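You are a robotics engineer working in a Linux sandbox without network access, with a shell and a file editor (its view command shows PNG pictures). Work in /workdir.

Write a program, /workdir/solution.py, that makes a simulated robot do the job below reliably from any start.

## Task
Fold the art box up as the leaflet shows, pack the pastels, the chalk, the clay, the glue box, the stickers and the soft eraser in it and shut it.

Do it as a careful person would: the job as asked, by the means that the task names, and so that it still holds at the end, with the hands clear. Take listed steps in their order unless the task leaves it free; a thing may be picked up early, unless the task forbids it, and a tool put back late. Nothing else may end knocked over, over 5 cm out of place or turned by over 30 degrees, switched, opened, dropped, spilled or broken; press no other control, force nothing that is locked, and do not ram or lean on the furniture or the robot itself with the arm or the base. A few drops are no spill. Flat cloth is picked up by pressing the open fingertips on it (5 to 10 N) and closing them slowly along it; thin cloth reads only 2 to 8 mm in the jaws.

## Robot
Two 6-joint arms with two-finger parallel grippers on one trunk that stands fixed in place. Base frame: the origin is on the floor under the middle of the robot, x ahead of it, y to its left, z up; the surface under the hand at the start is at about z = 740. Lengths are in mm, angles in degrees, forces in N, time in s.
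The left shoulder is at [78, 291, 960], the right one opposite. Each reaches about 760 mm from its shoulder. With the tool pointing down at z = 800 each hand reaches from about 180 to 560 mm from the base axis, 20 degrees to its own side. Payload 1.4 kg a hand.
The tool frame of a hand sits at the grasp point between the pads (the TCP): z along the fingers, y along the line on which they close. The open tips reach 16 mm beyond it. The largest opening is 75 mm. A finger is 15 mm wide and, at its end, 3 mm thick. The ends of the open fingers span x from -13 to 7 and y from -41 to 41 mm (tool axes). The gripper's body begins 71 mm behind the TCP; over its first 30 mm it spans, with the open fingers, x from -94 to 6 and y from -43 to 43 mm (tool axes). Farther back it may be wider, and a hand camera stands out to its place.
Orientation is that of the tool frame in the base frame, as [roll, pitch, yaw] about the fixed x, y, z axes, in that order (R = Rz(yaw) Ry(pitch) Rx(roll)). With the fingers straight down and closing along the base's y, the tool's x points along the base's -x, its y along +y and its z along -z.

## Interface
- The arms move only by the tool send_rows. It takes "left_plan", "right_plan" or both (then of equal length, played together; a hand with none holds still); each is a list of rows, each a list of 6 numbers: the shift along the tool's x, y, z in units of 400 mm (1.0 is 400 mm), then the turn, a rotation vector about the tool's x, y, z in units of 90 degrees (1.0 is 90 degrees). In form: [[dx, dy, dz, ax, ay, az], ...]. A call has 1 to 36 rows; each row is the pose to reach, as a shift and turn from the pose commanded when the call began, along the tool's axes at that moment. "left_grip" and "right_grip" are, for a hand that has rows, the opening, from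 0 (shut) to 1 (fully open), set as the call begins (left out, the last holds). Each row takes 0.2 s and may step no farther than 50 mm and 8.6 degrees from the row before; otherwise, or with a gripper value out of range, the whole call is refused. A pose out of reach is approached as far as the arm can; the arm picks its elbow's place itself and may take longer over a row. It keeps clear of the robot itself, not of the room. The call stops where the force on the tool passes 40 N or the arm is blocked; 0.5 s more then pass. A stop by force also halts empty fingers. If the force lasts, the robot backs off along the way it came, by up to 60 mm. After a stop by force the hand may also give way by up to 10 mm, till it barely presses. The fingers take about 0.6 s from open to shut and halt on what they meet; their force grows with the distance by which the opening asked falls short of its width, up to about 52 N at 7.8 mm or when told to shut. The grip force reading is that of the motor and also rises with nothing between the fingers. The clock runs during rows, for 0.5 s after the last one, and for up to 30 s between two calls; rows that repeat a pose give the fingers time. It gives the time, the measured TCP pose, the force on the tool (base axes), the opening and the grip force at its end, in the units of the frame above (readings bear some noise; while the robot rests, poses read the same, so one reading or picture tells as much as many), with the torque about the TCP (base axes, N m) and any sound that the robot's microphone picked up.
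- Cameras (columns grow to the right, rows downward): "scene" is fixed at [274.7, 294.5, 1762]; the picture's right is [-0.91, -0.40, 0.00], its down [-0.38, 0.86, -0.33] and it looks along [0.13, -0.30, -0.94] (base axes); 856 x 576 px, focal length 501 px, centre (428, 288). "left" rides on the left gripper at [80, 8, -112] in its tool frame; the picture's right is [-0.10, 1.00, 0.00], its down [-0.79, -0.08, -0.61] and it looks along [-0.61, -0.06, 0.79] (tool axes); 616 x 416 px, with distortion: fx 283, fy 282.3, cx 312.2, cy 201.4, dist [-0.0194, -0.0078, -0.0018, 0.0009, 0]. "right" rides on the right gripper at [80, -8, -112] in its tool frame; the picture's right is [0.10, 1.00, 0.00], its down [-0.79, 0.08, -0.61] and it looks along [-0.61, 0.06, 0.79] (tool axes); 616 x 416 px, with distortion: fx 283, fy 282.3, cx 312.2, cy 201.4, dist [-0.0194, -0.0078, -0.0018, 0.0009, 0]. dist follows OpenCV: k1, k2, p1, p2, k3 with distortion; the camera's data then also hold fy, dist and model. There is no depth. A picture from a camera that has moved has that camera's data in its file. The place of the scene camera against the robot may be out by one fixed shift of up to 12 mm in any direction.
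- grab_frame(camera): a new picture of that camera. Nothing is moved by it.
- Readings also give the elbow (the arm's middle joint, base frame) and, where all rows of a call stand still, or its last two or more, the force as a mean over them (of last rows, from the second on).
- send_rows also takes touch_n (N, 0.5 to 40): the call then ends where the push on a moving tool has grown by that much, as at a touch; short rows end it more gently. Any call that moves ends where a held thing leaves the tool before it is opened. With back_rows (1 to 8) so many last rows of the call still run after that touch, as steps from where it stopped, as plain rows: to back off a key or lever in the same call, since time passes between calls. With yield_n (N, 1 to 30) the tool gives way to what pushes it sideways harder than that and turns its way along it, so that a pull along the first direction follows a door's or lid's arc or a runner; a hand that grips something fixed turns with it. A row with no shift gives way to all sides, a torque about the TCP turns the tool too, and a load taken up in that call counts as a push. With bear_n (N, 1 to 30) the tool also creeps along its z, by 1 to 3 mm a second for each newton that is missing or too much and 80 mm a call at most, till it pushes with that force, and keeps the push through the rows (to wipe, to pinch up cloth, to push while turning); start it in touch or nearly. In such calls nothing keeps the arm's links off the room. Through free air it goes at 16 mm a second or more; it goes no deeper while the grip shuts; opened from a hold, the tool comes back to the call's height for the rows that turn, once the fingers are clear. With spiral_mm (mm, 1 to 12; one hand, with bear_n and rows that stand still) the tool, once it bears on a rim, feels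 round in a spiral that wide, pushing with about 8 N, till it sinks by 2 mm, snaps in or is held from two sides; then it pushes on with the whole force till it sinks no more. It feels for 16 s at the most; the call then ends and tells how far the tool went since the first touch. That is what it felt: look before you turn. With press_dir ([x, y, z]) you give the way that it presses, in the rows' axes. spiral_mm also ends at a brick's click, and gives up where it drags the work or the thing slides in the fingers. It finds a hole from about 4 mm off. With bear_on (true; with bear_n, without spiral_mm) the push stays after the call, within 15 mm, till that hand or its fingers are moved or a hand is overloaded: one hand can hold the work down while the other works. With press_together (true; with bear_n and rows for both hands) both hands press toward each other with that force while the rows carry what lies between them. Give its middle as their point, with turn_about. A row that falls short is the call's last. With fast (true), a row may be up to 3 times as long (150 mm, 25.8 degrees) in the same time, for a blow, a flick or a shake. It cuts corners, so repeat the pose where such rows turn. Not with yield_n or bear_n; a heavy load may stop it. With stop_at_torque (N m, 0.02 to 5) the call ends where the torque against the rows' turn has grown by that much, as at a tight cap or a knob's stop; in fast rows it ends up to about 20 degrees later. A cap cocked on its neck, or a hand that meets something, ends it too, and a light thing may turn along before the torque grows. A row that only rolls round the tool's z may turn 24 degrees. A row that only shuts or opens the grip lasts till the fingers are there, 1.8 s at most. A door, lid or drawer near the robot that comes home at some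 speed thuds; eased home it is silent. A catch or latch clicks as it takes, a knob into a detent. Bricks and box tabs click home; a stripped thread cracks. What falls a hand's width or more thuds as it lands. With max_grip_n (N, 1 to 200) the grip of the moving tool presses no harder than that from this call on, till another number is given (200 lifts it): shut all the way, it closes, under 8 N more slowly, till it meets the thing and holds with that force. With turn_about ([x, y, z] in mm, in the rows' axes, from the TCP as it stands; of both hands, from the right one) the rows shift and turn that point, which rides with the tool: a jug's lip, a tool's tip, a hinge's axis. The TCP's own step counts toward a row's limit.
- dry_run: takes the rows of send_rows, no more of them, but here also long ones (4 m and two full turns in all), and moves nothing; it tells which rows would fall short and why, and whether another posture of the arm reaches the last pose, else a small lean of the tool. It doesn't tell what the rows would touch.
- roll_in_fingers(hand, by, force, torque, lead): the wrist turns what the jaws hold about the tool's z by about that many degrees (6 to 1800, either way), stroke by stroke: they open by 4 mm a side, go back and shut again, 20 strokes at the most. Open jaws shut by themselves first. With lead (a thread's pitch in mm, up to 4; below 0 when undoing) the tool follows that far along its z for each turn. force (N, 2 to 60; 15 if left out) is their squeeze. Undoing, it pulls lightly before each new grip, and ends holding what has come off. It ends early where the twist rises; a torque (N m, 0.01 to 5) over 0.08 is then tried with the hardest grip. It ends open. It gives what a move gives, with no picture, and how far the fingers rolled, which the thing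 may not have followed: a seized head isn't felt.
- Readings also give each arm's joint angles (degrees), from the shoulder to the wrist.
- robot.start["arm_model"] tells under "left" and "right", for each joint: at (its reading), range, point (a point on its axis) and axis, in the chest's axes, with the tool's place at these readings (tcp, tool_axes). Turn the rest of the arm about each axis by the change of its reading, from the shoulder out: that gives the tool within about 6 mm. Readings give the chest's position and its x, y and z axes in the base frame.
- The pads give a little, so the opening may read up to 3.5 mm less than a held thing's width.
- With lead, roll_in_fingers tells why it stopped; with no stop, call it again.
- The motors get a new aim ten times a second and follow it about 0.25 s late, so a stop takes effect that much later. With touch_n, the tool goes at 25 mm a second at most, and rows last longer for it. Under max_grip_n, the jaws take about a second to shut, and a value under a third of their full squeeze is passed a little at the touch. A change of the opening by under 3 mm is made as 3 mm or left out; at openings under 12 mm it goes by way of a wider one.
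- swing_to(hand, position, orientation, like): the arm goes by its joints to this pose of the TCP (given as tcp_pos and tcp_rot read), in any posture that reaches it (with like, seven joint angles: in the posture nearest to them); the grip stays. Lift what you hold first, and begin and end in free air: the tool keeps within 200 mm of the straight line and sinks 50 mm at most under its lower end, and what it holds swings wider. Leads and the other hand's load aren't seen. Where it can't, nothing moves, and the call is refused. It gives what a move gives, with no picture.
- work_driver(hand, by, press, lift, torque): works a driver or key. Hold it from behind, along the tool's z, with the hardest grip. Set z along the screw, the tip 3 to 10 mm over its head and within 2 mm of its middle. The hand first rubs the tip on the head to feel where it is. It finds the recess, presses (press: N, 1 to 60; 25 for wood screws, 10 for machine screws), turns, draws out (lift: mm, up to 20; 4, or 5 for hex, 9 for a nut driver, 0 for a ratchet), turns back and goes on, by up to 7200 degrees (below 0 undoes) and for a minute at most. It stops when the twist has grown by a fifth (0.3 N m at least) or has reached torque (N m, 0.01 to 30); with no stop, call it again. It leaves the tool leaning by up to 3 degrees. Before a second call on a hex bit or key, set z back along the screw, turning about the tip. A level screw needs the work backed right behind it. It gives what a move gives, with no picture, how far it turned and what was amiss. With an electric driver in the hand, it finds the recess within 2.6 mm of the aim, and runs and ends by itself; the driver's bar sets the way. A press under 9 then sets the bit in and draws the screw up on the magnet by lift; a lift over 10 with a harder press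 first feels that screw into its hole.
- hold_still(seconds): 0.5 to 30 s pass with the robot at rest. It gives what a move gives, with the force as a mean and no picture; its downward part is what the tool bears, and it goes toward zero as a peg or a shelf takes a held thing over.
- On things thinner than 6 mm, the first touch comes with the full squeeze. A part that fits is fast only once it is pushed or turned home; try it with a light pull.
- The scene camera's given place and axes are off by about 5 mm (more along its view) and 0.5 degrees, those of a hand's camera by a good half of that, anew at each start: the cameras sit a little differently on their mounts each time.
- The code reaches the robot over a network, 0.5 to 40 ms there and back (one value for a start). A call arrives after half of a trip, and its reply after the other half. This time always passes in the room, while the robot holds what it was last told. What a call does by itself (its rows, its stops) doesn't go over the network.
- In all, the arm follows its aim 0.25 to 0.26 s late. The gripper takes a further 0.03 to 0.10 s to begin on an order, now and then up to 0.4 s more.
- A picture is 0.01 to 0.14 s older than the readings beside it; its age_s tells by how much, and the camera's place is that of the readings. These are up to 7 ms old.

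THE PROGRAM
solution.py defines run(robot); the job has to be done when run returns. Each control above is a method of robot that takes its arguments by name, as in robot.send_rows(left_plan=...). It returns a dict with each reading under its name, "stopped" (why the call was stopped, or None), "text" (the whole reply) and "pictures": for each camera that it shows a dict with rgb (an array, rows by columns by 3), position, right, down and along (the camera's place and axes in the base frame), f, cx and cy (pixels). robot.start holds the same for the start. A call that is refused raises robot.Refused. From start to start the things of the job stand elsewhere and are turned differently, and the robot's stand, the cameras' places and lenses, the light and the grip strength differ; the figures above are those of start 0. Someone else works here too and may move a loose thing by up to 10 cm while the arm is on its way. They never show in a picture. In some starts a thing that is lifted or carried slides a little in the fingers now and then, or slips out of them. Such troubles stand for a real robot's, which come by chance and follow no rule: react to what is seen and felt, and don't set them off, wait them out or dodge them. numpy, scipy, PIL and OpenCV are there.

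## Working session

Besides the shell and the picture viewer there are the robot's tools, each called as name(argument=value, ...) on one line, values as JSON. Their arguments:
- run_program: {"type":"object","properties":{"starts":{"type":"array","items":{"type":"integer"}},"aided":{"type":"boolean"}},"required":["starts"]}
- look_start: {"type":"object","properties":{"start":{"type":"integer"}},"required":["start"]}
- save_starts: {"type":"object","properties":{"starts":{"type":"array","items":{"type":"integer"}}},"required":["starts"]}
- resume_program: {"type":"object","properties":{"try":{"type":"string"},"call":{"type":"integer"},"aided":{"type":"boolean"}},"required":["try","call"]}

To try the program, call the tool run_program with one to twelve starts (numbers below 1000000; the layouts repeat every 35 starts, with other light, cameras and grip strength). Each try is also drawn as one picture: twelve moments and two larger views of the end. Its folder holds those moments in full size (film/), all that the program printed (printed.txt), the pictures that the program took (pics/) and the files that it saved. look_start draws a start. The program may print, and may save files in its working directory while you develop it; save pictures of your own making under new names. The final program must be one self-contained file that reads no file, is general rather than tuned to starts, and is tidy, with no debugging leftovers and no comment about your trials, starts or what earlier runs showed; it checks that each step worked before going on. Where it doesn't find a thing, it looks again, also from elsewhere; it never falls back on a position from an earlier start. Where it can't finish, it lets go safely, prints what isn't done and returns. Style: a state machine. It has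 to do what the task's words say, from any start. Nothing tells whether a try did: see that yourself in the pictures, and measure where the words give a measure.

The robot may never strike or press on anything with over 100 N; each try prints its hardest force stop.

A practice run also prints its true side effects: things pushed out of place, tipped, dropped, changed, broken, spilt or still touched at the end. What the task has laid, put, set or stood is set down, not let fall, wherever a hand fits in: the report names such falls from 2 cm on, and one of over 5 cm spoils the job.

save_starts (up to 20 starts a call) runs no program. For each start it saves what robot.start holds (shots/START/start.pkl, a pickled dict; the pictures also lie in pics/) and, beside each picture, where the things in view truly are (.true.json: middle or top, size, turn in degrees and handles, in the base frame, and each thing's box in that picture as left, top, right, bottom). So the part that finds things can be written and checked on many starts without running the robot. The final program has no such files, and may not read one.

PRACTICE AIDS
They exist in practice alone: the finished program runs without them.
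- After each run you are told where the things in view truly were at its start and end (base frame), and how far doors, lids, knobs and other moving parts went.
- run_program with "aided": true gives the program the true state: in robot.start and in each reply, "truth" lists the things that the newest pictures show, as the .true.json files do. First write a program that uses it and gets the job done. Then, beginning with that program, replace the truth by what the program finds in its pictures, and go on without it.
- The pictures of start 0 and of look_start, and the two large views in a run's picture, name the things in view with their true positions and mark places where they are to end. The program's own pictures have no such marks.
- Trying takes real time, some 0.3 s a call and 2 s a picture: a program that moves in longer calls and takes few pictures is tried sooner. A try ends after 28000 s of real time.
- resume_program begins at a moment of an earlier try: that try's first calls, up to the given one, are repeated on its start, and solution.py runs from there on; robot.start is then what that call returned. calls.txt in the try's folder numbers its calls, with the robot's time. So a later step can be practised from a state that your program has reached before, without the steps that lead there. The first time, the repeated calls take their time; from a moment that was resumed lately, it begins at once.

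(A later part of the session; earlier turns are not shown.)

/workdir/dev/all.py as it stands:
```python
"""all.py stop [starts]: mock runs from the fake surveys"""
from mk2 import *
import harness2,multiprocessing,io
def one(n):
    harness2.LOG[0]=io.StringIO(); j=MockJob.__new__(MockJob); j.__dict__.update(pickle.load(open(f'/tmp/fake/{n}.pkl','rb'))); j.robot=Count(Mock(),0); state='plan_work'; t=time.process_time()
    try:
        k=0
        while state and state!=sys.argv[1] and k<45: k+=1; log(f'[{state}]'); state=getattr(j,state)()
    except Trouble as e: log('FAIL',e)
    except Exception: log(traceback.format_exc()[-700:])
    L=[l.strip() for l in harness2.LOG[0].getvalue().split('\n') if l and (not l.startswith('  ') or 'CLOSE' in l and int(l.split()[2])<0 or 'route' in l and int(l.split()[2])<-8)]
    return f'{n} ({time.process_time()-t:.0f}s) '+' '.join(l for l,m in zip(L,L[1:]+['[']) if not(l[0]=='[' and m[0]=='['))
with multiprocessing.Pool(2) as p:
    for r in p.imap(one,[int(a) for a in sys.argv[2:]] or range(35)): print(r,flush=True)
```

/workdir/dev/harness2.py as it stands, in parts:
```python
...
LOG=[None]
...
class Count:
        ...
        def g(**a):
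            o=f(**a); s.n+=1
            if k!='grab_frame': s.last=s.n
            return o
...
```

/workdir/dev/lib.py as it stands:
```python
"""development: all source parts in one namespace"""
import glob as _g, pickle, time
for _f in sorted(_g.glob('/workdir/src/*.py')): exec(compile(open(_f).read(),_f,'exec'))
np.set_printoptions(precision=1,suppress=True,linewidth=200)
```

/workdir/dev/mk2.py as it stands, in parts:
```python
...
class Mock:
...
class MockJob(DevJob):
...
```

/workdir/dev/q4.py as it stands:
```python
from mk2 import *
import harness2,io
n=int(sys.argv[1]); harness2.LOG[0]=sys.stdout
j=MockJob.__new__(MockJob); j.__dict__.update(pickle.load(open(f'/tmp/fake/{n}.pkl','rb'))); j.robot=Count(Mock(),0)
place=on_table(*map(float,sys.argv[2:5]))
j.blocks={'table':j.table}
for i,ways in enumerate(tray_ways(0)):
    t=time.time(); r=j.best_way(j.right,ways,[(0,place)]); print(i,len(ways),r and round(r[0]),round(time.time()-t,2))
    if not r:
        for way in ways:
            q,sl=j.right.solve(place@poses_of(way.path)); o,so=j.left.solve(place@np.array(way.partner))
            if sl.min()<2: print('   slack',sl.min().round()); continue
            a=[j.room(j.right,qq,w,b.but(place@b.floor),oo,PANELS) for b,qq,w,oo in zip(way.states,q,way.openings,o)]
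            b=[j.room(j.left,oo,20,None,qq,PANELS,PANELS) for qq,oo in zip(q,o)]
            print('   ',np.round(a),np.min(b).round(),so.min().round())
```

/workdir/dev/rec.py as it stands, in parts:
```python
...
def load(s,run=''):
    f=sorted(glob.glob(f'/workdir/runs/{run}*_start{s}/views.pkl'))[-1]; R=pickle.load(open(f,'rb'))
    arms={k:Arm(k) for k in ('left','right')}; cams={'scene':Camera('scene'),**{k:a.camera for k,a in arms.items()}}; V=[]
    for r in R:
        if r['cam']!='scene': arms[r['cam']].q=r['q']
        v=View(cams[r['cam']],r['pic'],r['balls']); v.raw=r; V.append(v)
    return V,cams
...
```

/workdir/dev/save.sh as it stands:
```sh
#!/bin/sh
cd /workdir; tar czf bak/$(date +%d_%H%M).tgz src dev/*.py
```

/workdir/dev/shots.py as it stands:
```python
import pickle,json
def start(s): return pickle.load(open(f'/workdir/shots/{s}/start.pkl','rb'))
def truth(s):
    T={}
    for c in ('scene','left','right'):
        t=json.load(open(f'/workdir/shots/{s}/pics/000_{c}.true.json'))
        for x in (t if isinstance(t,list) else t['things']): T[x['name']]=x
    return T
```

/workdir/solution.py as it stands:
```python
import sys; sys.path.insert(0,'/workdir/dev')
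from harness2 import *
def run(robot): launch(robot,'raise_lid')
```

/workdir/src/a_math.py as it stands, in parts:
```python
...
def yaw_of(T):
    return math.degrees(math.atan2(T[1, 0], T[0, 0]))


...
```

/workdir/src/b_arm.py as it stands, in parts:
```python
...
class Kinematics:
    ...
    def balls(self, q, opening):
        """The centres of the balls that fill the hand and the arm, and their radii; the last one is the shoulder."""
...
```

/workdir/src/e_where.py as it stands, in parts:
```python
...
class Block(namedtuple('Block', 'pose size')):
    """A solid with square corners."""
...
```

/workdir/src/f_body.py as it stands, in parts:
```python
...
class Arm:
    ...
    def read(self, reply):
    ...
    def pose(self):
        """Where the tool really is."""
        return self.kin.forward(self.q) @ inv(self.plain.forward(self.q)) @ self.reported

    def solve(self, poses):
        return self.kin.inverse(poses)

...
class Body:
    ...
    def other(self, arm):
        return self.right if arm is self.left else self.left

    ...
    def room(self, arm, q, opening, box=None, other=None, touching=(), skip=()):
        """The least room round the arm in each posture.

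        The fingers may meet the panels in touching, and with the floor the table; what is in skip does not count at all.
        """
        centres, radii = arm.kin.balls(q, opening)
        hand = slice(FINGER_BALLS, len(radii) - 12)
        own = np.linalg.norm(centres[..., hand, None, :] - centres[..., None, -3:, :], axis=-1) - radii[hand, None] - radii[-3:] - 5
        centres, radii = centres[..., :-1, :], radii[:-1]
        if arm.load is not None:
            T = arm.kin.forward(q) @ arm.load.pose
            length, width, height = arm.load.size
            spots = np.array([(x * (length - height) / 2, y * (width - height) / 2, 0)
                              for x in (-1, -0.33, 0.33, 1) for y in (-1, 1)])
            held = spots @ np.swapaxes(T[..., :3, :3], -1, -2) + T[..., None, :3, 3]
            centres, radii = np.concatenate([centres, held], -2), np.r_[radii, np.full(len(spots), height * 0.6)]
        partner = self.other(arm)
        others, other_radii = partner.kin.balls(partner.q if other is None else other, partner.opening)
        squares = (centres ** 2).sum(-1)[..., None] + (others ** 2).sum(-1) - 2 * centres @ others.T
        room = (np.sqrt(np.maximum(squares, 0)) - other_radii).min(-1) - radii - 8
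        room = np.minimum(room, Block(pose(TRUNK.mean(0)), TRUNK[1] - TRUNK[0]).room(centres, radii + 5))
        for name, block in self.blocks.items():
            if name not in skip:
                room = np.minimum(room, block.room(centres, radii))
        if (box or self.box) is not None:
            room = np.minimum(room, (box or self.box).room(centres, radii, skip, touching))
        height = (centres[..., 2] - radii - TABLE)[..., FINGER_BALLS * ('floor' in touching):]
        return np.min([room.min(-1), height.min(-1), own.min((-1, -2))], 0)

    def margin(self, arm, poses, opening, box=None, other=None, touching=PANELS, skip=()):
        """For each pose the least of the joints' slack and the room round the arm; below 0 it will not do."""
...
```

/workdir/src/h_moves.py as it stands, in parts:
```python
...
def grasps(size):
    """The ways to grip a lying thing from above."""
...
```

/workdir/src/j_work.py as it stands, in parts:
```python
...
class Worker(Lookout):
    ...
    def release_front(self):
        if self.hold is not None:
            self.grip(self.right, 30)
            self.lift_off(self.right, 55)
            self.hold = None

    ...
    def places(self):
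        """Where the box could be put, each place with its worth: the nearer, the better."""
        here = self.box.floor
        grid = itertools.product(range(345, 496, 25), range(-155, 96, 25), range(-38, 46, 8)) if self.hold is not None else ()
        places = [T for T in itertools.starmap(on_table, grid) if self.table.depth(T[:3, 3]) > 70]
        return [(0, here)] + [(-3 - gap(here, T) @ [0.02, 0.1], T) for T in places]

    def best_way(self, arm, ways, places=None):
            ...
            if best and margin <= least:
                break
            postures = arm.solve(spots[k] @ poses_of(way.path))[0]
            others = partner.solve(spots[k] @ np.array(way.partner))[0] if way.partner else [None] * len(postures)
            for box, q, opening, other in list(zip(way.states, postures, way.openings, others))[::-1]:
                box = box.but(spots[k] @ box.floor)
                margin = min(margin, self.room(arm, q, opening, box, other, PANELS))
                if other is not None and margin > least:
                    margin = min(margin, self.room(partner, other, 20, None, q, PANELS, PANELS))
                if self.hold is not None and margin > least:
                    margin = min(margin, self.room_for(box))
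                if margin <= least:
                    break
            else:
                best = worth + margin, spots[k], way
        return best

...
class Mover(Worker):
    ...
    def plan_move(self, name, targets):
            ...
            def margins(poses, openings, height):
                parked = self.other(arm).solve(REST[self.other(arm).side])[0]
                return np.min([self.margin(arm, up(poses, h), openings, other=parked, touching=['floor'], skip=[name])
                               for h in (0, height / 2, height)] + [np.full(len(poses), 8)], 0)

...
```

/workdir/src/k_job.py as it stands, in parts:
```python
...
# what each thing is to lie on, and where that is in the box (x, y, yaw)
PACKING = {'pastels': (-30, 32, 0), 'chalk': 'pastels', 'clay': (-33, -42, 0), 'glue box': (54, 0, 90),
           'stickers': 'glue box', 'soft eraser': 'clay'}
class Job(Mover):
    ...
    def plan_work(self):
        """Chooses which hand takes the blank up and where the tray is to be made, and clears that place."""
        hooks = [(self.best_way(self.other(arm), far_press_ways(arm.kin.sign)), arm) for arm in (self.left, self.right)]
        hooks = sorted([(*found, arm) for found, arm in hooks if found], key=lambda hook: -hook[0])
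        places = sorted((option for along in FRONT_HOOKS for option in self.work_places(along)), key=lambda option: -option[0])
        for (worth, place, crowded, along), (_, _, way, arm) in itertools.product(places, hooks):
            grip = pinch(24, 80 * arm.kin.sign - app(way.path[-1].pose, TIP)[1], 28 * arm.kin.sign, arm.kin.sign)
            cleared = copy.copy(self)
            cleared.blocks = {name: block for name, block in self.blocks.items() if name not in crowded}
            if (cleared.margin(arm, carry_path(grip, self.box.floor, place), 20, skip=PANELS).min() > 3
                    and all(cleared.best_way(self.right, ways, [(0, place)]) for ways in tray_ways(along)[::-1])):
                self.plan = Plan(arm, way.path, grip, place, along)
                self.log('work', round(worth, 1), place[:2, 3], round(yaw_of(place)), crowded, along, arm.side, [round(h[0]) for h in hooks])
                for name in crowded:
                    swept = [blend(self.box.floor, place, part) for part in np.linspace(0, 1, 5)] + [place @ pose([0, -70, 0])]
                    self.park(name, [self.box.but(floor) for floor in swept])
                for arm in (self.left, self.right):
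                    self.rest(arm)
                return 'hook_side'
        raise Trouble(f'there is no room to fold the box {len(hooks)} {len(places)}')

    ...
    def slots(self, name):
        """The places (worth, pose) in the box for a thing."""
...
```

```bash
cd /workdir; python3 - <<'E'
import re
p='src/f_body.py'; s=open(p).read()
old=s[s.index("        partner = self.other(arm)\n        others, other_radii"):s.index("        for name, block in self.blocks.items():\n            if name not in skip:")]
new='''        room = Block(pose(TRUNK.mean(0)), TRUNK[1] - TRUNK[0]).room(centres, radii + 5)
        if 'partner' not in skip:
            partner = self.other(arm)
            others, other_radii = partner.kin.balls(partner.q if other is None else other, partner.opening)
            squares = (centres ** 2).sum(-1)[..., None] + (others ** 2).sum(-1) - 2 * centres @ others.T
            room = np.minimum(room, (np.sqrt(np.maximum(squares, 0)) - other_radii).min(-1) - radii - 8)
'''
s=s.replace(old,new); open(p,'w').write(s)
p='src/j_work.py'; s=open(p).read()
s=s.replace("self.room(partner, other, 20, None, q, PANELS, PANELS))","self.room(partner, other, 20, touching=PANELS, skip=[*PANELS, 'partner']))")
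s=s.replace("""                parked = self.other(arm).solve(REST[self.other(arm).side])[0]
                return np.min([self.margin(arm, up(poses, h), openings, other=parked, touching=['floor'], skip=[name])
""","""                return np.min([self.margin(arm, up(poses, h), openings, touching=['floor'], skip=[name, 'partner'])
""")
open(p,'w').write(s)
p='src/k_job.py'; s=open(p).read()
s=s.replace("in itertools.product(places, hooks):","in itertools.product(places[:120], hooks):")
s=s.replace("20, skip=PANELS).min() > 3","20, skip=[*PANELS, 'partner']).min() > 3")
open(p,'w').write(s)
E
cd dev; timeout 100 python3 q4.py 1 415 -76 -20; timeout 400 python3 all.py shut_lid 1 25
```

```text
0 1 4 0.06
1 1 7 0.05
2 1 12 0.04
3 1 12 0.05
4 12 -32 0.08
5 12 9 0.1
6 12 -32 0.15
7 12 9 0.12
1 (59s) [plan_work] work 11.8 [415. -76.] -20 [] 0 left [7] [front_ears] plan 12 [front_ears] plan -27 [front_ears] plan 12 [back_ears] plan 13 [back_ears] plan 6 (array([345., -80.]), 2) [raise_lid] plan 9 [fold_wings] plan -2 (array([345., -80.]), -22) [fold_wings] plan 2 (array([395., -80.]), 10) [fold_wings] plan 3 (array([ 445., -130.]), 42) [fold_flap] plan 2 (array([420., -80.]), 2) [pack] CLOSE left -2 [-30.   32.   21.4] [pack] CLOSE left -2 [  9.6 560.    1.6] [pack] CLOSE left -2 [  9.6 560.    1.6] [pack] CLOSE left -2 [  9.6 560.    1.6] [pack] CLOSE left -2 [  9.6 560.    1.6] [pack] CLOSE left -2 [  9.6 560.    1.6] [pack] CLOSE left -2 [  9.6 560.    1.6] [pack] CLOSE left -2 [  9.6 560.    1.6] [pack] CLOSE left -2 [  9.6 560.    1.6] [pack] CLOSE left -2 [  9.6 560.    1.6] [pack] CLOSE left -2 [  9.6 560.    1.6] [pack] CLOSE left -2 [  9.6 560.    1.6] [pack] CLOSE left -2 [  9.6 560.    1.6] [pack] CLOSE left -2 [  9.6 560.    1.6] [pack] CLOSE left -2 [  9.6 560.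    1.6] [pack] CLOSE left -2 [  9.6 560.    1.6] [pack] CLOSE left -2 [  9.6 560.    1.6] [pack] CLOSE left -2 [  9.6 560.    1.6] [pack] CLOSE left -2 [  9.6 560.    1.6] [pack] CLOSE left -2 [  9.6 560.    1.6] [pack] CLOSE left -2 [  9.6 560.    1.6] [pack] CLOSE left -2 [  9.6 560.    1.6]
25 (51s) [plan_work] work 5.5 [ 400. -108.] -10 ['stickers'] 0 left [5, 1] CLOSE right -2 [-148.2 -329.8    1.6] [front_ears] plan 12 [front_ears] plan -37 [front_ears] plan 12 [back_ears] plan 13 [back_ears] plan 7 (array([ 370., -105.]), 10) [raise_lid] plan 6 (array([ 445., -130.]), -6) [fold_wings] plan 2 [fold_wings] plan 4 (array([ 420., -130.]), 10) [fold_wings] plan 4 (array([ 445., -130.]), 42) [fold_flap] plan 2 (array([420., -80.]), 2) [pack] CLOSE left -2 [-30.  32.  25.] [pack] CLOSE left -2 [ 24.6 419.4   1.6] [pack] CLOSE left -2 [ 24.7 419.4   1.6] [pack] CLOSE left -2 [ 24.7 419.4   1.6] [pack] CLOSE left -2 [ 24.7 419.4   1.6] [pack] CLOSE left -2 [ 24.7 419.4   1.6] [pack] CLOSE left -2 [ 24.7 419.4   1.6] [pack] CLOSE left -2 [ 24.7 419.4   1.6] [pack] CLOSE left -2 [ 24.7 419.4   1.6] [pack] CLOSE left -2 [ 24.7 419.4   1.6] [pack] CLOSE left -2 [ 24.7 419.4   1.6] [pack] CLOSE left -2 [ 24.7 419.4   1.6] [pack] CLOSE left -2 [ 24.7 419.4   1.6] [pack] CLOSE left -2 [ 24.7 419.4   1.6] [pack] CLOSE left -2 [ 24.7 419.4   1.6] [pack] CLOSE left -2 [ 24.7 419.4   1.6] [pack] CLOSE left -2 [ 24.7 419.4   1.6] [pack] CLOSE left -2 [ 24.7 419.4   1.6] [pack] CLOSE left -2 [ 24.7 419.4   1.6] [pack] CLOSE left -2 [ 24.7 419.4   1.6] [pack] CLOSE left -2 [ 24.7 419.4   1.6] [pack] CLOSE left -2 [ 24.7 419.4   1.6]
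```

```bash
cd /workdir; cat src/e_where.py
```

```text
# ---------------------------------------------------------------- finding things on the table

CELL = 4
GRID = np.stack(np.meshgrid(np.arange(40, 900, CELL), np.arange(-820, 820, CELL), indexing='ij'), -1).astype(float)
Thing = namedtuple('Thing', 'size hue')
THINGS = {
    'pastels': Thing((92, 54, 17), (0.08, 0.8)),
    'glue box': Thing((72, 40, 20), (-0.85, 0.29)),
    'stickers': Thing((50, 50, 20), (-0.03, -0.74)),
    'chalk': Thing((85, 36, 21), (-0.62, 0.7)),
    'clay': Thing((75, 30, 18), (0.36, -0.36)),
    'soft eraser': Thing((60, 26, 16), (0.3, 0.45)),
}


class Block(namedtuple('Block', 'pose size')):
    """A solid with square corners."""

    def room(self, centres, radii):
        beyond = np.abs(app(inv(self.pose), centres)) - np.asarray(self.size) / 2
        return np.linalg.norm(np.maximum(beyond, 0), axis=-1) + np.minimum(beyond.max(-1), 0) - radii

    def aligned(self, other):
        """The same solid, with its frame turned to lie as nearly as it can like that of another."""
        turn = yaw_of(other.pose) - yaw_of(self.pose)
        return Block(self.pose @ pose(R=Rz(turn - wrap(turn, 90 if self.size[0] == self.size[1] else 180))), self.size)

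    def corners(self):
        return app(self.pose, np.array(list(itertools.product((-0.5, 0.5), repeat=3))) * self.size)


def from_above(views, images, height=0):
    """For each cell of the table: the images' mean value there, and how many of the views see it."""
    total = seen = 0
    for view, image in zip(views, images):
        points = np.dstack([GRID, np.full(GRID.shape[:2], TABLE + height)])
        pixels, steep = view.project(points), np.clip(-4 * unit(points - view.pose[:3, 3])[..., 2] - 0.6, 0, 1)
        total, seen = total + steep * sample(image * view.free, pixels), seen + steep * sample(view.free, pixels)
    return (total / (seen + 0.3)).astype(np.float32), seen


def footprint(box, margin=0):
    """The cells that lie under the box or within margin of it."""
    cells = np.zeros(GRID.shape[:2], np.uint8)
    for name in NAMES:
        corners = (box.corners(name)[:, :2] - GRID[0, 0]) / CELL
        cv2.fillConvexPoly(cells, np.round(corners[:, ::-1]).astype(np.int32), 1)
    return ndimage.distance_transform_edt(1 - cells) * CELL <= margin


def blank_guesses(views):
    """The places that look like card of the flat blank's shape amid wood, the likeliest first."""
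    middle, half, boxes = np.array(GRID.shape[:2]) // 2, 100, []
    shape = Box(on_table(*GRID[tuple(middle)], 0))
    inner, outer = (footprint(shape, margin)[tuple(slice(k - half, k + half + 1) for k in middle)] for margin in (0, 30))
    kernel = (inner / inner.sum() - (outer ^ inner) / (outer ^ inner).sum()).astype(np.float32)
    for names in (['scene'], ['left'], ['right'], ['scene', 'left', 'right']):
        some = [view for view in views if view.camera.name in names]
        evidence, guesses = from_above(some, [view.lit_card - view.wood for view in some])[0], []
        for yaw in range(-180, 180, 4):
            turned = cv2.warpAffine(kernel, cv2.getRotationMatrix2D((half, half), yaw, 1), kernel.shape)
            score = cv2.filter2D(evidence, -1, turned, borderType=cv2.BORDER_CONSTANT) * (GRID[..., 0] < 650)
            guesses.append((score.max(), *GRID.reshape(-1, 2)[score.argmax()], yaw))
        best = max(guesses)
        reverse = max(guess for guess in guesses if abs(wrap(guess[3] - best[3])) > 120)
        boxes += [Box(on_table(*guess[1:])) for guess in (best, reverse)]
    return sorted(boxes, key=lambda box: -sum(max(swivel(box, view, 10)[1], 0) for view in views))


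def find_blank(views):
    """The flat blank, with the cameras calibrated on it; None if the pictures do not bear out any guess."""
    for box in blank_guesses(views)[:4]:
        for view in views:
            view.camera.mount = np.zeros(6)
            if view.camera.arm:
                view.camera.arm.kin = Kinematics(view.camera.arm.side, 0 * ARM_DOUBT)
        for doubt in (10, 6, 3):
            box, sighted = calibrate(box, views, doubt)
        if len(sighted) > 0.6 * len(views):
            return box
    return None


class Table:
    """The table's front edge, the walls round the table and what stands on it."""
    LEAN = 0.3  # how far the leaflet leans back for each mm of its height

    def __init__(self, views, blank, things):
        wood, seen = from_above(views, [view.wood for view in views])
        known = footprint(blank, 12)
        for block in things:
            known |= block.room(np.dstack([GRID, np.full(known.shape, block.pose[2, 3])]), 0) < 25
        votes = np.where(known, 0, (wood - 0.55) * np.minimum(seen, 2))
        self.pose = self.front_edge(votes, blank)
        x, y = np.moveaxis(app(inv(self.pose), np.dstack([GRID, 0 * seen]))[..., :2], -1, 0)
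        bare = ndimage.binary_opening((wood * seen > 0.6) | (wood > 0.5) | known, np.ones((3, 3))) & (x > 0)
        parts = ndimage.label(bare)[0]
        bare = parts == np.bincount(parts[parts > 0]).argmax()
        self.walls = []
        for across, normal in ((x, (1, 0, 0)), (y, (0, 1, 0)), (-y, (0, -1, 0))):
            end = np.percentile(across[bare], 99.9)
            beyond = (across > end + 10) & (across < end + 40) & (x > 0) & (seen > 0.5)
            if beyond.sum() > 100:
                self.walls.append((self.pose[:3, :3] @ normal, end + self.pose[:3, 3] @ self.pose[:3, :3] @ normal))
        clutter = ndimage.binary_opening(~bare & (x > 60) & (seen > 0.5), np.ones((9, 9)))
        self.clearance = (ndimage.distance_transform_edt(~clutter) * CELL).astype(np.float32)
        self.bare = bare

    @staticmethod
    def front_edge(votes, blank):
        """The frame on the line that best parts wood from what lies before it, with x into the table."""
        near = (np.linalg.norm(GRID - blank.floor[:2, 3], axis=-1) < 520) & (votes != 0)
        best = -np.inf, None
        for yaw in np.arange(-70, 70, 0.5):
            depth = (GRID[near] - blank.floor[:2, 3]) @ [cos(yaw), sin(yaw)]
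            sums = np.histogram(depth, np.arange(-400, 1, 2), weights=votes[near])[0]
            score = sums[::-1].cumsum()[::-1] - sums.cumsum()
            if score.max() > best[0]:
                best = score.max(), pose([*blank.floor[:2, 3], TABLE], Rz(yaw)) @ pose([2 * score.argmax() - 399, 0, 0])
        return best[1]

    def depth(self, points):
        """How far behind the front edge each point lies."""
        return (points[..., :2] - self.pose[:2, 3]) @ self.pose[:2, 0]

    def room(self, centres, radii):
        cells = np.clip(np.round((centres[..., :2] - GRID[0, 0]) / CELL).astype(int), 0, np.array(GRID.shape[:2]) - 1)
        room = self.clearance[cells[..., 0], cells[..., 1]] + self.LEAN * np.clip(centres[..., 2] - radii - TABLE, 0, 100)
        for normal, end in self.walls:
            room = np.minimum(room, end - centres @ normal)
        return room - radii


COMPASS = np.stack([cos(np.arange(0, 360, 15)), sin(np.arange(0, 360, 15))])


def coloured(view, name):
    """1 for the pixels that have a thing's own colour, full or washed out."""
    hue = np.float32(THINGS[name].hue)
    reach = min(0.55 * np.linalg.norm(hue), 0.55 * np.linalg.norm(hue - CARD_HUE) + 0.05, 0.4)
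    return (view.like(hue, reach) + view.like(0.65 * hue, 0.45 * reach) > 0).astype(np.float32) * view.free


def silhouette(view, mask, point, length):
    """How far the patches of colour round a point reach in each direction, and where they are not cut off."""
    scale = view.focal[0] / np.linalg.norm(point - view.pose[:3, 3])
    size = int(6 * scale) // 2 * 2 + 3
    patches = cv2.morphologyEx(cv2.morphologyEx(mask, cv2.MORPH_CLOSE, np.ones((size, size))), cv2.MORPH_OPEN, np.ones((3, 3)))
    _, labels, stats, middles = cv2.connectedComponentsWithStats(patches.astype(np.uint8))
    areas = stats[:, 4] / scale ** 2
    near = (np.linalg.norm(middles - view.project(point), axis=1) < (length / 2 + 10) * scale) & (areas > 60) & (areas < 9000)
    if areas[near].sum() < 500:
        return None
    pixels = np.argwhere(near[labels])[:, ::-1]
    reaches = pixels @ COMPASS
    cut = cv2.erode(view.free, np.ones((7, 7)))[pixels[:, 1], pixels[:, 0]] < 0.5
    whole = reaches[cut].max(0, initial=-np.inf) < reaches.max(0) - 10 * scale
    return view, reaches.max(0), whole, scale


def fit_thing(size, views, masks, point):
    """How badly a thing of this size fits the patches of colour round a point, and the thing as it fits best."""
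    shapes = [silhouette(view, mask, point + [0, 0, size[2] / 2], size[0]) for view, mask in zip(views, masks)]
    shapes = [shape for shape in shapes if shape and shape[2].sum() > 6]
    best = np.inf, None
    if max((whole.sum() for _, _, whole, _ in shapes), default=0) < 15:
        return best

    def lying(x, size):
        return Block(pose([*x[:2], point[2] + size[2] / 2], Rz(x[2])), size)

    def misses(x, size):
        corners = lying(x, size).corners()
        gaps = [((view.project(corners) @ COMPASS).max(0) - reach, whole, scale) for view, reach, whole, scale in shapes]
        return np.concatenate([gap[whole] / (0.5 + scale) for gap, whole, scale in gaps])

    for order, doubt in (((0, 1, 2), 1), ((0, 2, 1), 2), ((1, 2, 0), 2)):
        faces = tuple(size[k] for k in order)
        yaw = min(range(0, 180, 15), key=lambda yaw: np.abs(misses([*point[:2], yaw], faces)).sum())
        fit = optimize.least_squares(misses, [*point[:2], yaw], loss='cauchy', f_scale=2, args=(faces,), max_nfev=25)
        miss = doubt * np.minimum(np.abs(fit.fun), 6).mean()
        if miss < best[0]:
            best = miss, lying(fit.x, faces)
    return best


def find_thing(name, views, where=True, level=0):
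    """A thing that lies at a level over the table, in one of the cells where; None if it is not seen clearly."""
    size, masks = THINGS[name].size, [coloured(view, name) for view in views]
    share = from_above(views, masks, level + size[2] / 2)[0]
    score = (cv2.GaussianBlur(share, (0, 0), 12 / CELL) - cv2.GaussianBlur(share, (0, 0), 45 / CELL)
             - 3 * cv2.dilate(np.maximum(cv2.blur(share, (30, 30)) - 0.45, 0), np.ones((41, 41)))) * where
    peaks = sorted(np.argwhere((score > 0.12) & (score == cv2.dilate(score, np.ones((21, 21))))).tolist(), key=lambda k: -score[tuple(k)])
    fits = [fit_thing(size, views, masks, np.r_[GRID[tuple(k)], TABLE + level]) for k in peaks[:4]]
    miss, block = min(fits, key=lambda fit: fit[0], default=(np.inf, None))
    return block if miss < 3.2 else None
```

```bash
cd /workdir; cat src/d_view.py src/e_track.py
```

```text
# ---------------------------------------------------------------- pictures

# A hue is (log red / green, log blue / green). All but the wood's own are taken relative to the table's wood.
WOOD_HUE, CARD_HUE = np.array([0.21, -0.34]), np.array([-0.2, 0.29])


def twist(v):
    """The motion of a small shift and a turn in degrees."""
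    return pose(v[:3], rotv(np.radians(v[3:])))


def untwist(T):
    return np.r_[T[:3, 3], np.degrees(logr(T[:3, :3]))]


def sample(image, pixels):
    """An image's values at a grid of places between its pixels."""
    return cv2.remap(image, pixels.astype(np.float32), None, cv2.INTER_LINEAR, borderMode=cv2.BORDER_CONSTANT)


def reflected(picture):
    """A picture and its camera's data as they would be in the mirrored room."""
    flip, rgb = np.array([1, -1, 1]), picture['rgb'][:, ::-1]
    return {**picture, 'rgb': rgb, 'cx': rgb.shape[1] - 1 - picture['cx'], 'position': picture['position'] * flip,
            'along': picture['along'] * flip, 'right': -picture['right'] * flip,
            'dist': picture.get('dist', np.zeros(5)) * [1, 1, 1, -1, 1]}


class Camera:
    """A camera, what its given place is off by, and the hue that wood has in its pictures."""

    def __init__(self, name, arm=None):
        self.name, self.arm, self.mount, self.wood = name, arm, np.zeros(6), None
        self.seat = self.latest = None  # its pose in the tool frame, and its latest view
        self.wobble = np.repeat([1.5, 0.35] if arm else [0.7, 0.05], 3)  # how far off a single picture may be


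class View:
    """A picture, the pose that it was taken from, and which of its pixels are not hidden by the robot."""

    def __init__(self, camera, picture, balls):
        self.camera, self.q = camera, camera.arm and camera.arm.q
        self.given = pose(picture['position'], aim(picture['along'], picture['right']))
        self.focal = np.array([picture['f'], picture.get('fy', picture['f'])])
        self.centre, self.distortion = np.array([picture['cx'], picture['cy']]), picture.get('dist', np.zeros(5))
        self.pose = self.expected()
        if camera.arm:
            camera.seat = inv(camera.arm.kin.forward(self.q)) @ self.pose
        camera.latest = self
        rgb = np.ascontiguousarray(picture['rgb'], np.float32)
        self.blue = cv2.GaussianBlur(rgb[..., 2], (0, 0), 0.7)
        red, self.light, blue = cv2.split(np.log(cv2.GaussianBlur(rgb, (0, 0), 1) + 4))
        self.hue = cv2.merge([red - self.light, blue - self.light])
        self.free = self.clear_of(*balls)
        if camera.wood is None:
            camera.wood, hues = WOOD_HUE, self.hue[::3, ::3][self.free[::3, ::3] > 0]
            for radius in (0.15, 0.12, 0.1, 0.08, 0.06):
                near = hues[np.linalg.norm(hues - camera.wood, axis=1) < radius]
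                camera.wood = np.median(near, 0) if len(near) else camera.wood
        self.hue -= camera.wood
        self.card, self.wood = self.like(CARD_HUE, 0.3), self.like((0, 0), 0.15)
        self.light -= np.median(np.r_[self.light[::4, ::4][self.wood[::4, ::4] > 0.9], 4.8])
        self.lit_card = self.card * np.clip(self.light / 0.15 + 1, 0, 1)

    def expected(self, mount=None, kin=None):
        """The camera's pose by the calibration."""
        arm, T = self.camera.arm, self.given @ twist(self.camera.mount if mount is None else mount)
        return T if arm is None else (kin or arm.kin).forward(self.q) @ inv(arm.plain.forward(self.q)) @ T

    def like(self, hue, reach):
        """For each pixel 1 if it has this hue, falling to 0 at reach from it."""
        return np.clip(1.5 - 1.5 * cv2.magnitude(*cv2.split(self.hue - np.float32(hue))) / reach, 0, 1)

    def project(self, points):
        """The pixels of points; far outside the picture for what is behind the camera."""
        x, y, z = np.moveaxis(app(inv(self.pose), points), -1, 0)
        x, y = np.where(z > 20, x / np.maximum(z, 20), 9), y / np.maximum(z, 20)
        k1, k2, p1, p2, k3 = self.distortion
        r = np.minimum(x * x + y * y, 3)
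        gain = 1 + r * (k1 + r * (k2 + r * k3))
        bent = x * gain + 2 * p1 * x * y + p2 * (r + 2 * x * x), y * gain + p1 * (r + 2 * y * y) + 2 * p2 * x * y
        return np.stack(bent, -1) * self.focal + self.centre

    def clear_of(self, centres, radii):
        """1 for the pixels that show neither these balls, nor the dark parts next to them, nor the trunk."""
        hidden = np.zeros(self.blue.shape, np.uint8)
        hulls = self.project(centres[:, None] + np.where(radii > 30, 1.3 * radii, radii)[:, None, None] * SPHERE)
        for hull in hulls[app(inv(self.pose), centres)[:, 2] - radii > 20]:
            cv2.fillConvexPoly(hidden, cv2.convexHull(hull.astype(np.int32)), 1)
        if self.camera.arm:
            dark = self.light < np.median(self.light[hidden > 0]) + 0.45
            hidden |= cv2.morphologyEx(cv2.dilate(hidden, np.ones((61, 61))) & dark, cv2.MORPH_OPEN, np.ones((5, 5)))
        slab = self.project(np.array(list(itertools.product(*TRUNK.T))))
        if np.abs(slab).max() < 2000:
            cv2.fillConvexPoly(hidden, cv2.convexHull(slab.astype(np.int32)), 1)
        hidden = cv2.morphologyEx(hidden, cv2.MORPH_CLOSE, np.ones((13, 13)))
        return cv2.erode(1 - hidden, np.ones((7, 7)), borderValue=0).astype(np.float32)

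    def steps_across(self, pixels, normals, radius, outline=False):
        """How strong an edge of card there is at each whole pixel within radius along each normal.

        With outline, only edges count that have something else than card beyond them.
        """
        line = pixels[:, None] + np.arange(-radius - 4, radius + 5)[:, None] * normals[:, None]
        along = normals[:, None, ::-1] * [1.5, -1.5]
        blue = (sample(self.blue, line - along) + sample(self.blue, line) + sample(self.blue, line + along)) / 3
        card, free = sample(self.card, line), sample(self.free, line)
        drop = (blue[:, 2:-4] - blue[:, 4:-2]) / (np.maximum(blue[:, :-6], blue[:, 6:]) + 10)
        if outline:
            drop = np.maximum(drop, 0) * np.clip(1.3 - card[:, 6:], 0, 1)
        return np.maximum(drop, -0.7 * drop) * card[:, :-6] * free[:, :-6] * free[:, 6:]


SPHERE = unit([p for p in itertools.product((-1, 0, 1), repeat=3) if any(p)])


# ---------------------------------------------------------------- fitting the box to pictures

NAMES = list(PANELS)


def lineage(name):
    """A panel and those that it hangs on."""
    return [name] + (lineage(PANELS[name].parent) if PANELS[name].parent else [])


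def rim_points():
    """Points round each panel: its number, their place and outward way, and the panel whose crease they lie on."""
    flat, rows = Box(np.eye(4)), []
    for number, (name, panel) in enumerate(PANELS.items()):
        for a, b in zip(panel.outline, np.roll(panel.outline, -1, 0)):
            length = np.linalg.norm(b - a)
            count, outward = int(length / 5.5), unit(b - a)[::-1] * [1, -1]
            for part in (np.arange(count) + 0.5) / max(count, 1):
                place = a + (b - a) * (2 + part * (length - 4)) / length
                beyond, crease = app(flat[name], [*place + 0.5 * outward, 0]), 0
                for other, neighbour in PANELS.items():
                    joined = neighbour.parent == name or panel.parent == other
                    if joined and outside(neighbour.outline, app(inv(flat[other]), beyond)) < 0:
                        crease = max(number, NAMES.index(other))
                if name != 'inner' or outward[0] < 0.9 or not 36 < abs(place[1]) < 78:  # the tabs are left out
                    rows.append((number, *place, 0, *outward, 0, crease))
    rows = np.array(rows)
    return rows[:, 0].astype(int), rows[:, 1:4], rows[:, 4:7], rows[:, 7].astype(int)


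def half_planes(outline):
    outward = unit(np.roll(outline, -1, 0) - outline)[:, ::-1] * [1, -1]
    return np.resize(np.c_[outward, (outward * outline).sum(1)], (6, 3))


RIM_PANEL, RIM_PLACE, RIM_OUTWARD, RIM_CREASE = rim_points()
HALF_PLANES = np.array([half_planes(panel.outline) for panel in PANELS.values()])
CARRIES = {name: np.array([name in lineage(other) for other in NAMES]) for name in NAMES}
Edges = namedtuple('Edges', 'panel points pixels normals')


def rim_of(box, beyond=0):
    """The rim points of all panels, moved outward by beyond."""
    frames = np.array([box[name] for name in NAMES])[RIM_PANEL]
    return np.einsum('nij,nj->ni', frames[:, :3, :3], RIM_PLACE + beyond * RIM_OUTWARD) + frames[:, :3, 3]


def visible_edges(box, view, panels=CARRIES['floor']):
    """The points on the rims of these panels that the picture should show as edges."""
    frames, eye = np.array([box[name] for name in NAMES]), view.pose[:3, 3]
    folded = np.array([True] + [abs(box.angles[name]) > 25 for name in NAMES[1:]])
    eyes = np.einsum('kij,ki->kj', frames[:, :3, :3], eye - frames[:, :3, 3])
    chosen = folded[RIM_CREASE] & panels[RIM_PANEL]
    panel = RIM_PANEL[chosen]
    R, face = frames[panel, :3, :3], np.sign(eyes[panel, 2:]) * [0, 0, CARD / 2]
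    points = np.einsum('nij,nj->ni', R, RIM_PLACE[chosen] + face) + frames[panel, :3, 3]
    outward = np.einsum('nij,nj->ni', R, RIM_OUTWARD[chosen])
    pixels = view.project(points)
    along = view.project(points + np.cross(outward, R[:, :, 2])) - pixels
    normals = unit(along[:, ::-1] * [1, -1] + 1e-9)
    normals *= np.sign((normals * (view.project(points + outward) - pixels)).sum(1, keepdims=True))
    seen = sample(view.free, np.r_[pixels, [[-9, -9]]][None])[0, :-1] > 0.5
    seen &= np.abs(eyes[panel, 2]) > 0.08 * np.linalg.norm(points - eye, axis=1)
    panel, points, pixels, normals = panel[seen], points[seen], pixels[seen], normals[seen]
    local = (points - frames[:, None, :3, 3]) @ frames[:, :3, :3]
    behind = local[..., 2] * np.sign(eyes[:, 2:]) < -0.5
    part = np.where(behind, local[..., 2], 0) / np.where(behind, local[..., 2] - eyes[:, 2:], 1)
    crossing = local[..., :2] + part[..., None] * (eyes[:, None, :2] - local[..., :2])
    covered = (crossing @ np.swapaxes(HALF_PLANES[..., :2], 1, 2) - HALF_PLANES[:, None, :, 2]).max(-1) < 1.5
    seen = ~(behind & covered).any(0)
    return Edges(panel[seen], points[seen], pixels[seen], normals[seen])


def support(box, views, panels=CARRIES['floor'], radius=2):
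    """How many points of these panels' rims lie on edges in the pictures, and how many should."""
    found = count = 0
    for view in views:
        edges = visible_edges(box, view, panels)
        if len(edges.panel):
            strength = view.steps_across(edges.pixels, edges.normals, radius).max(1)
            found, count = found + (strength ** 2 / (strength ** 2 + 0.06 ** 2)).sum(), count + len(strength)
    return found, count


def match(view, edges, radius, outline=False):
    """How far along its normal each point is from the likeliest edge, and how sure that edge is."""
    strength = view.steps_across(edges.pixels, edges.normals, radius, outline)
    before, here, after = strength[:, :-2], strength[:, 1:-1], strength[:, 2:]
    sure = here ** 2 / (here ** 2 + 0.08 ** 2) * (here >= before) * (here > after)
    best = np.argmax(sure * np.exp(-0.7 * (np.arange(-radius, radius + 1) / radius) ** 2), 1)
    before, here, after, sure = (a[np.arange(len(best)), best] for a in (before, here, after, sure))
    return best - radius + 0.5 * (before - after) / np.minimum(before - 2 * here + after, -1e-6) * (sure > 0), sure


def rates(view, edges, T):
    """How fast each point moves along its normal as it is shifted along and turned about the axes of T."""
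    shifts = np.stack([((view.project(edges.points + 0.1 * axis) - edges.pixels) * edges.normals).sum(1) / 0.1
                       for axis in T[:3, :3].T], 1)
    return np.c_[shifts, np.radians(np.cross(app(inv(T), edges.points), shifts))]


Fit = namedtuple('Fit', 'box spread information')


def refine(box, views, spread, radii, wobble=None, panels=CARRIES['floor'], outline=False):
    """Moves the box, its creases and the views till the edges agree.

    spread gives how far off the floor (six values) and each crease may be, and the fit tells what is left of that.
    """
    creases = [name for name in spread if name != 'floor']
    first = 6 + len(creases)
    sigmas = np.r_[spread.get('floor', np.full(6, 1e-3)), [spread[name] for name in creases],
                   np.ravel([view.camera.wobble if wobble is None else wobble for view in views])]
    prior, moved, information = np.diag(1 / sigmas ** 2), np.zeros(len(sigmas)), 0
    for radius in radii:
        slopes, errors, weights = [np.zeros((0, len(sigmas)))], [[]], [[]]
        for k, view in enumerate(views):
            edges = visible_edges(box, view, panels)
            if len(edges.panel):
                slope = np.zeros((len(edges.panel), len(sigmas)))
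                slope[:, :6] = rates(view, edges, box.floor)
                for j, name in enumerate(creases):
                    slope[:, 6 + j] = -rates(view, edges, box[name])[:, 4] * CARRIES[name][edges.panel]
                slope[:, first + 6 * k:first + 6 * k + 6] = -rates(view, edges, view.pose)
                error, sure = match(view, edges, radius, outline)
                slopes, errors, weights = slopes + [slope], errors + [error], weights + [sure]
        slope, error, weight = np.vstack(slopes), np.concatenate(errors), np.concatenate(weights)
        step = np.zeros(len(sigmas))
        for scale in np.geomspace(radius, max(radius / 5, 0.7), 6):
            trust = weight / (1 + ((error - slope @ step) / scale) ** 2) ** 1.5 / (2 + scale ** 2)
            information = slope.T @ (slope * trust[:, None])
            step = np.linalg.solve(information + prior, slope.T @ (trust * error) - prior @ moved)
        moved += step
        box = box.but(box.floor @ twist(step[:6]), **{name: box.angles[name] + step[6 + j] for j, name in enumerate(creases)})
        for view, shift in zip(views, step[first:].reshape(-1, 6)):
            view.pose = view.pose @ twist(shift)
    left = np.sqrt(np.diag(np.linalg.inv(information + prior)))
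    return Fit(box, {'floor': left[:6], **dict(zip(creases, left[6:]))}, information)


def seek(box, views, crease, low, high):
    """The box with a crease at the angle between low and high that the pictures bear out best."""
    def score(angle):
        found, count = support(box.but(**{crease: angle}), views, CARRIES[crease], radius=4)
        return found - 0.55 * count - 0.1 * abs(angle - box.angles[crease])

    return box.but(**{crease: max(np.arange(low, high + 1, 2 if crease in ('back', 'lid') else 4.0), key=score)})


ON_TABLE, IN_HAND = np.array([5, 5, 0.3, 0.2, 0.2, 2]), np.array([4, 4, 3, 3, 1.5, 2])


def track(box, views, ranges, doubt):
    """Fits the box to new pictures. The creases in ranges may be anywhere in them, and the floor is off by doubt."""
    known = ~np.any([CARRIES[name] for name in ranges] + [np.zeros(len(NAMES), bool)], 0)
    box = refine(box, views, {'floor': doubt}, (14, 10, 7, 5, 3), panels=known).box
    for name in ranges:
        box = seek(box, views, name, *ranges[name])
    spread = {name: 6 if name in ranges else 1.5 for name in NAMES[1:] if name in ranges or box.angles[name]}
    return refine(box, views, {'floor': doubt / 2, **spread}, (6, 4, 3, 2))


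def swivel(box, view, most):
    """The turn of a view's camera that best puts card within the flat blank's outline and wood beyond it, and its score."""
    inner, outer = rim_of(box, -10), rim_of(box, 10)
    rim = np.flatnonzero(box.room(outer, 0) > 4)[::2]
    angles = np.array(list(itertools.product(np.linspace(-most, most, 13), repeat=3)))
    turns = Rotation.from_rotvec(angles, degrees=True).as_matrix()
    evidence = cv2.GaussianBlur((view.lit_card - view.wood) * view.free, (0, 0), 2)
    inner, outer = (sample(evidence, view.project(app(view.pose, app(inv(view.pose), points[rim]) @ turns)))
                    for points in (inner, outer))
    scores = (np.minimum(inner, -outer) + np.minimum(inner, 0)).sum(1) - 3 * ((angles / most) ** 2).sum(1)
    return pose(R=turns[scores.argmax()]), scores.max()


HAND_MOUNT_DOUBT, SCENE_MOUNT_DOUBT = np.repeat([2, 0.3], 3), np.repeat([8, 0.5], 3)
ARM_DOUBT = np.array([0.7, 0.6, 0.6, 3.5, 2.5, 3, 2, 3.5, 2, 0.3, 0.4])


def calibrate(box, views, doubt):
    """Fits the arms' errors, the cameras' mounts and the flat blank's place to pictures of the blank.

    doubt is how many degrees off the views may be.
    """
    sightings = []
    for view in views:
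        view.pose = view.expected()
        view.pose = view.pose @ swivel(box, view, doubt)[0]
        fit = refine(box, [view], {}, (20, 14, 9, 6, 4, 2, 2), np.repeat([20, 3], 3), outline=True)
        found, count = support(box, [view], radius=1)
        if found > max(25, 0.65 * count):
            spread = np.linalg.inv(fit.information[6:, 6:] + 1e-4 * np.eye(6)) + np.diag(view.camera.wobble ** 2) / 2
            sightings.append((view, inv(box.floor) @ view.pose, np.linalg.cholesky(np.linalg.inv(spread)).T))
    cameras = list(dict.fromkeys(view.camera for view in views))
    sigmas = np.ravel([np.r_[HAND_MOUNT_DOUBT if camera.arm else SCENE_MOUNT_DOUBT, ARM_DOUBT] for camera in cameras])

    def unpack(x):
        return {camera: (row[:6], camera.arm and Kinematics(camera.arm.side, row[6:]))
                for camera, row in zip(cameras, x[3:].reshape(len(cameras), -1))}

    def misses(x):
        floor, values = on_table(*x[:3]), unpack(x)
        rows = [root @ untwist(inv(floor @ seen) @ view.expected(*values[view.camera])) for view, seen, root in sightings]
        return np.concatenate([row / (1 + row @ row / 30) ** 0.35 for row in rows] + [x[3:] / sigmas, (x[:3] - start[:3]) / 50])

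    start = np.r_[box.floor[:2, 3], yaw_of(box.floor),
                  np.ravel([np.r_[camera.mount, camera.arm.kin.errors if camera.arm else 0 * ARM_DOUBT] for camera in cameras])]
    x = optimize.least_squares(misses, start, max_nfev=12).x
    for camera, (camera.mount, kin) in unpack(x).items():
        if camera.arm:
            camera.arm.kin = kin
    for view in views:
        view.pose = view.expected()
    return box.but(on_table(*x[:3])), [view for view, _, _ in sightings]
```

```bash
cd /workdir; cat > dev/q5.py <<'E'
from mk2 import *
import harness2,io
n=int(sys.argv[1]); harness2.LOG[0]=io.StringIO()
f=f'/tmp/fake/pack{n}.pkl'
j=MockJob.__new__(MockJob); j.__dict__.update(pickle.load(open(f if os.path.exists(f) else f'/tmp/fake/{n}.pkl','rb'))); j.robot=Count(Mock(),0)
if not os.path.exists(f):
    state='plan_work'
    while state!='pack': state=getattr(j,state)()
    j.release_front()
    pickle.dump({k:v for k,v in j.__dict__.items() if k not in('robot','see')},open(f,'wb'))
harness2.LOG[0]=sys.stdout
print(j.box.floor[:2,3],yaw_of(j.box.floor),j.box.angles)
for name in PACKING:
    b=j.blocks[name]; G=grasps(b.size); goals=np.array([t for _,t in j.slots(name)])
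    for arm in (j.left,j.right):
        m=lambda P,o,H: np.min([j.margin(arm,up(P,h),o,touching=['floor'],skip=[name,'partner']) for h in (0,H/2,H)],0)
        pk=m(b.pose@np.array([g.pose for g in G]),[min(g.width+26,75) for g in G],40)
        pt=np.array([m(goals@g.held,g.width+8,OVER_WALLS).max() for g in G])
        print(name,b.pose[:2,3].round(),round(yaw_of(b.pose)),arm.side,'pick',pk.max().round(1),(pk>2).sum(),'put',pt.max().round(1),(pt>0).sum(),'both',((pk>2)&(pt>0)).sum())
    j.blocks[name]=Block(goals[0],b.size)
E
cd dev; timeout 200 python3 q5.py 1
```

```text
[420. -80.] 2.0 {'far': 90, 'near': 90, 'far_front_ear': 90, 'far_back_ear': 92, 'near_front_ear': 90, 'near_back_ear': 92, 'front': 90, 'top': 85, 'inner': 95, 'back': np.float64(30.0), 'lid': 0.0, 'flap': np.float64(76.0), 'far_wing': np.float64(82.5), 'near_wing': np.float64(82.5)}
pastels [402. 380.] -176 left pick 21.7 21 put 5.3 16 both 8
pastels [402. 380.] -176 right pick -55.9 0 put 8.5 22 both 0
chalk [520. 353.] -43 left pick 40.0 29 put 10.0 50 both 24
chalk [520. 353.] -43 right pick -96.7 0 put 10.0 60 both 0
clay [404. 477.] 125 left pick 40.0 85 put -0.8 0 both 0
clay [404. 477.] 125 right pick -84.9 0 put -2.5 0 both 0
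glue box [ 311. -371.] -176 left pick -43.2 0 put 2.1 20 both 0
glue box [ 311. -371.] -176 right pick 40.0 27 put 2.6 44 both 14
stickers [ 406. -365.] 68 left pick -24.1 0 put 11.6 40 both 0
stickers [ 406. -365.] 68 right pick 40.0 73 put 11.6 128 both 59
soft eraser [ 561. -368.] -144 left pick -60.3 0 put 9.3 48 both 0
soft eraser [ 561. -368.] -144 right pick 40.0 24 put 9.2 102 both 24
```

```bash
cd /workdir; sed -i "s/PACKING = {'pastels': (-30, 32, 0), 'chalk': 'pastels', 'clay': (-33, -42, 0), 'glue box': (54, 0, 90),/PACKING = {'pastels': (-35, 30, 0), 'chalk': 'pastels', 'clay': (-35, -35, 0), 'glue box': (49, 0, 90),/" src/k_job.py; cd dev; timeout 200 python3 q5.py 1; timeout 400 python3 all.py shut_lid 1 12 | cut -c1-900; rm -f ../runs/*/k2_*; python3 mk2.py shut_lid; sh save.sh 2>/dev/null || (cd ..; sh dev/save.sh)
```

```text
[420. -80.] 2.0 {'far': 90, 'near': 90, 'far_front_ear': 90, 'far_back_ear': 92, 'near_front_ear': 90, 'near_back_ear': 92, 'front': 90, 'top': 85, 'inner': 95, 'back': np.float64(30.0), 'lid': 0.0, 'flap': np.float64(76.0), 'far_wing': np.float64(82.5), 'near_wing': np.float64(82.5)}
pastels [402. 380.] -176 left pick 21.7 21 put 6.0 16 both 8
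pastels [402. 380.] -176 right pick -55.9 0 put 7.2 22 both 0
chalk [520. 353.] -43 left pick 40.0 29 put 10.0 50 both 24
chalk [520. 353.] -43 right pick -96.7 0 put 10.0 60 both 0
clay [404. 477.] 125 left pick 40.0 85 put 4.5 24 both 23
clay [404. 477.] 125 right pick -84.9 0 put 4.5 44 both 0
glue box [ 311. -371.] -176 left pick -43.2 0 put 4.5 20 both 0
glue box [ 311. -371.] -176 right pick 40.0 27 put 7.3 58 both 18
stickers [ 406. -365.] 68 left pick -24.1 0 put 11.6 60 both 0
stickers [ 406. -365.] 68 right pick 40.0 73 put 11.6 136 both 62
soft eraser [ 561. -368.] -144 left pick -60.3 0 put 9.8 48 both 0
soft eraser [ 561. -368.] -144 right pick 40.0 24 put 9.8 102 both 24
1 (48s) [plan_work] work 11.8 [415. -76.] -20 [] 0 left [7] [front_ears] plan 12 [front_ears] plan -27 [front_ears] plan 12 [back_ears] plan 13 [back_ears] plan 6 (array([345., -80.]), 2) [raise_lid] plan 9 [fold_wings] plan -2 (array([345., -80.]), -22) [fold_wings] plan 2 (array([395., -80.]), 10) [fold_wings] plan 3 (array([ 445., -130.]), 42) [fold_flap] plan 2 (array([420., -80.]), 2) [pack] CLOSE left -2 [-35.   30.   21.4] [pack] CLOSE right -2 [49.   0.  24.4] [pack] CLOSE right -2 [-35.  -35.   23.9]
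12 (50s) [plan_work] work 8.3 [400. -92.] -15 [] 0 right [7] [front_ears] plan 12 [front_ears] plan -32 [front_ears] plan 12 [back_ears] plan 13 [back_ears] plan 7 (array([345., -80.]), 2) [raise_lid] plan 9 [fold_wings] plan -2 (array([345., -80.]), -22) [fold_wings] plan 2 (array([395., -80.]), 10) [fold_wings] plan 3 (array([ 445., -130.]), 42) [fold_flap] plan 2 (array([420., -80.]), 2) [pack] CLOSE left -2 [-35.   30.   21.4] [pack] FAIL the clay cannot be moved to a better place
```

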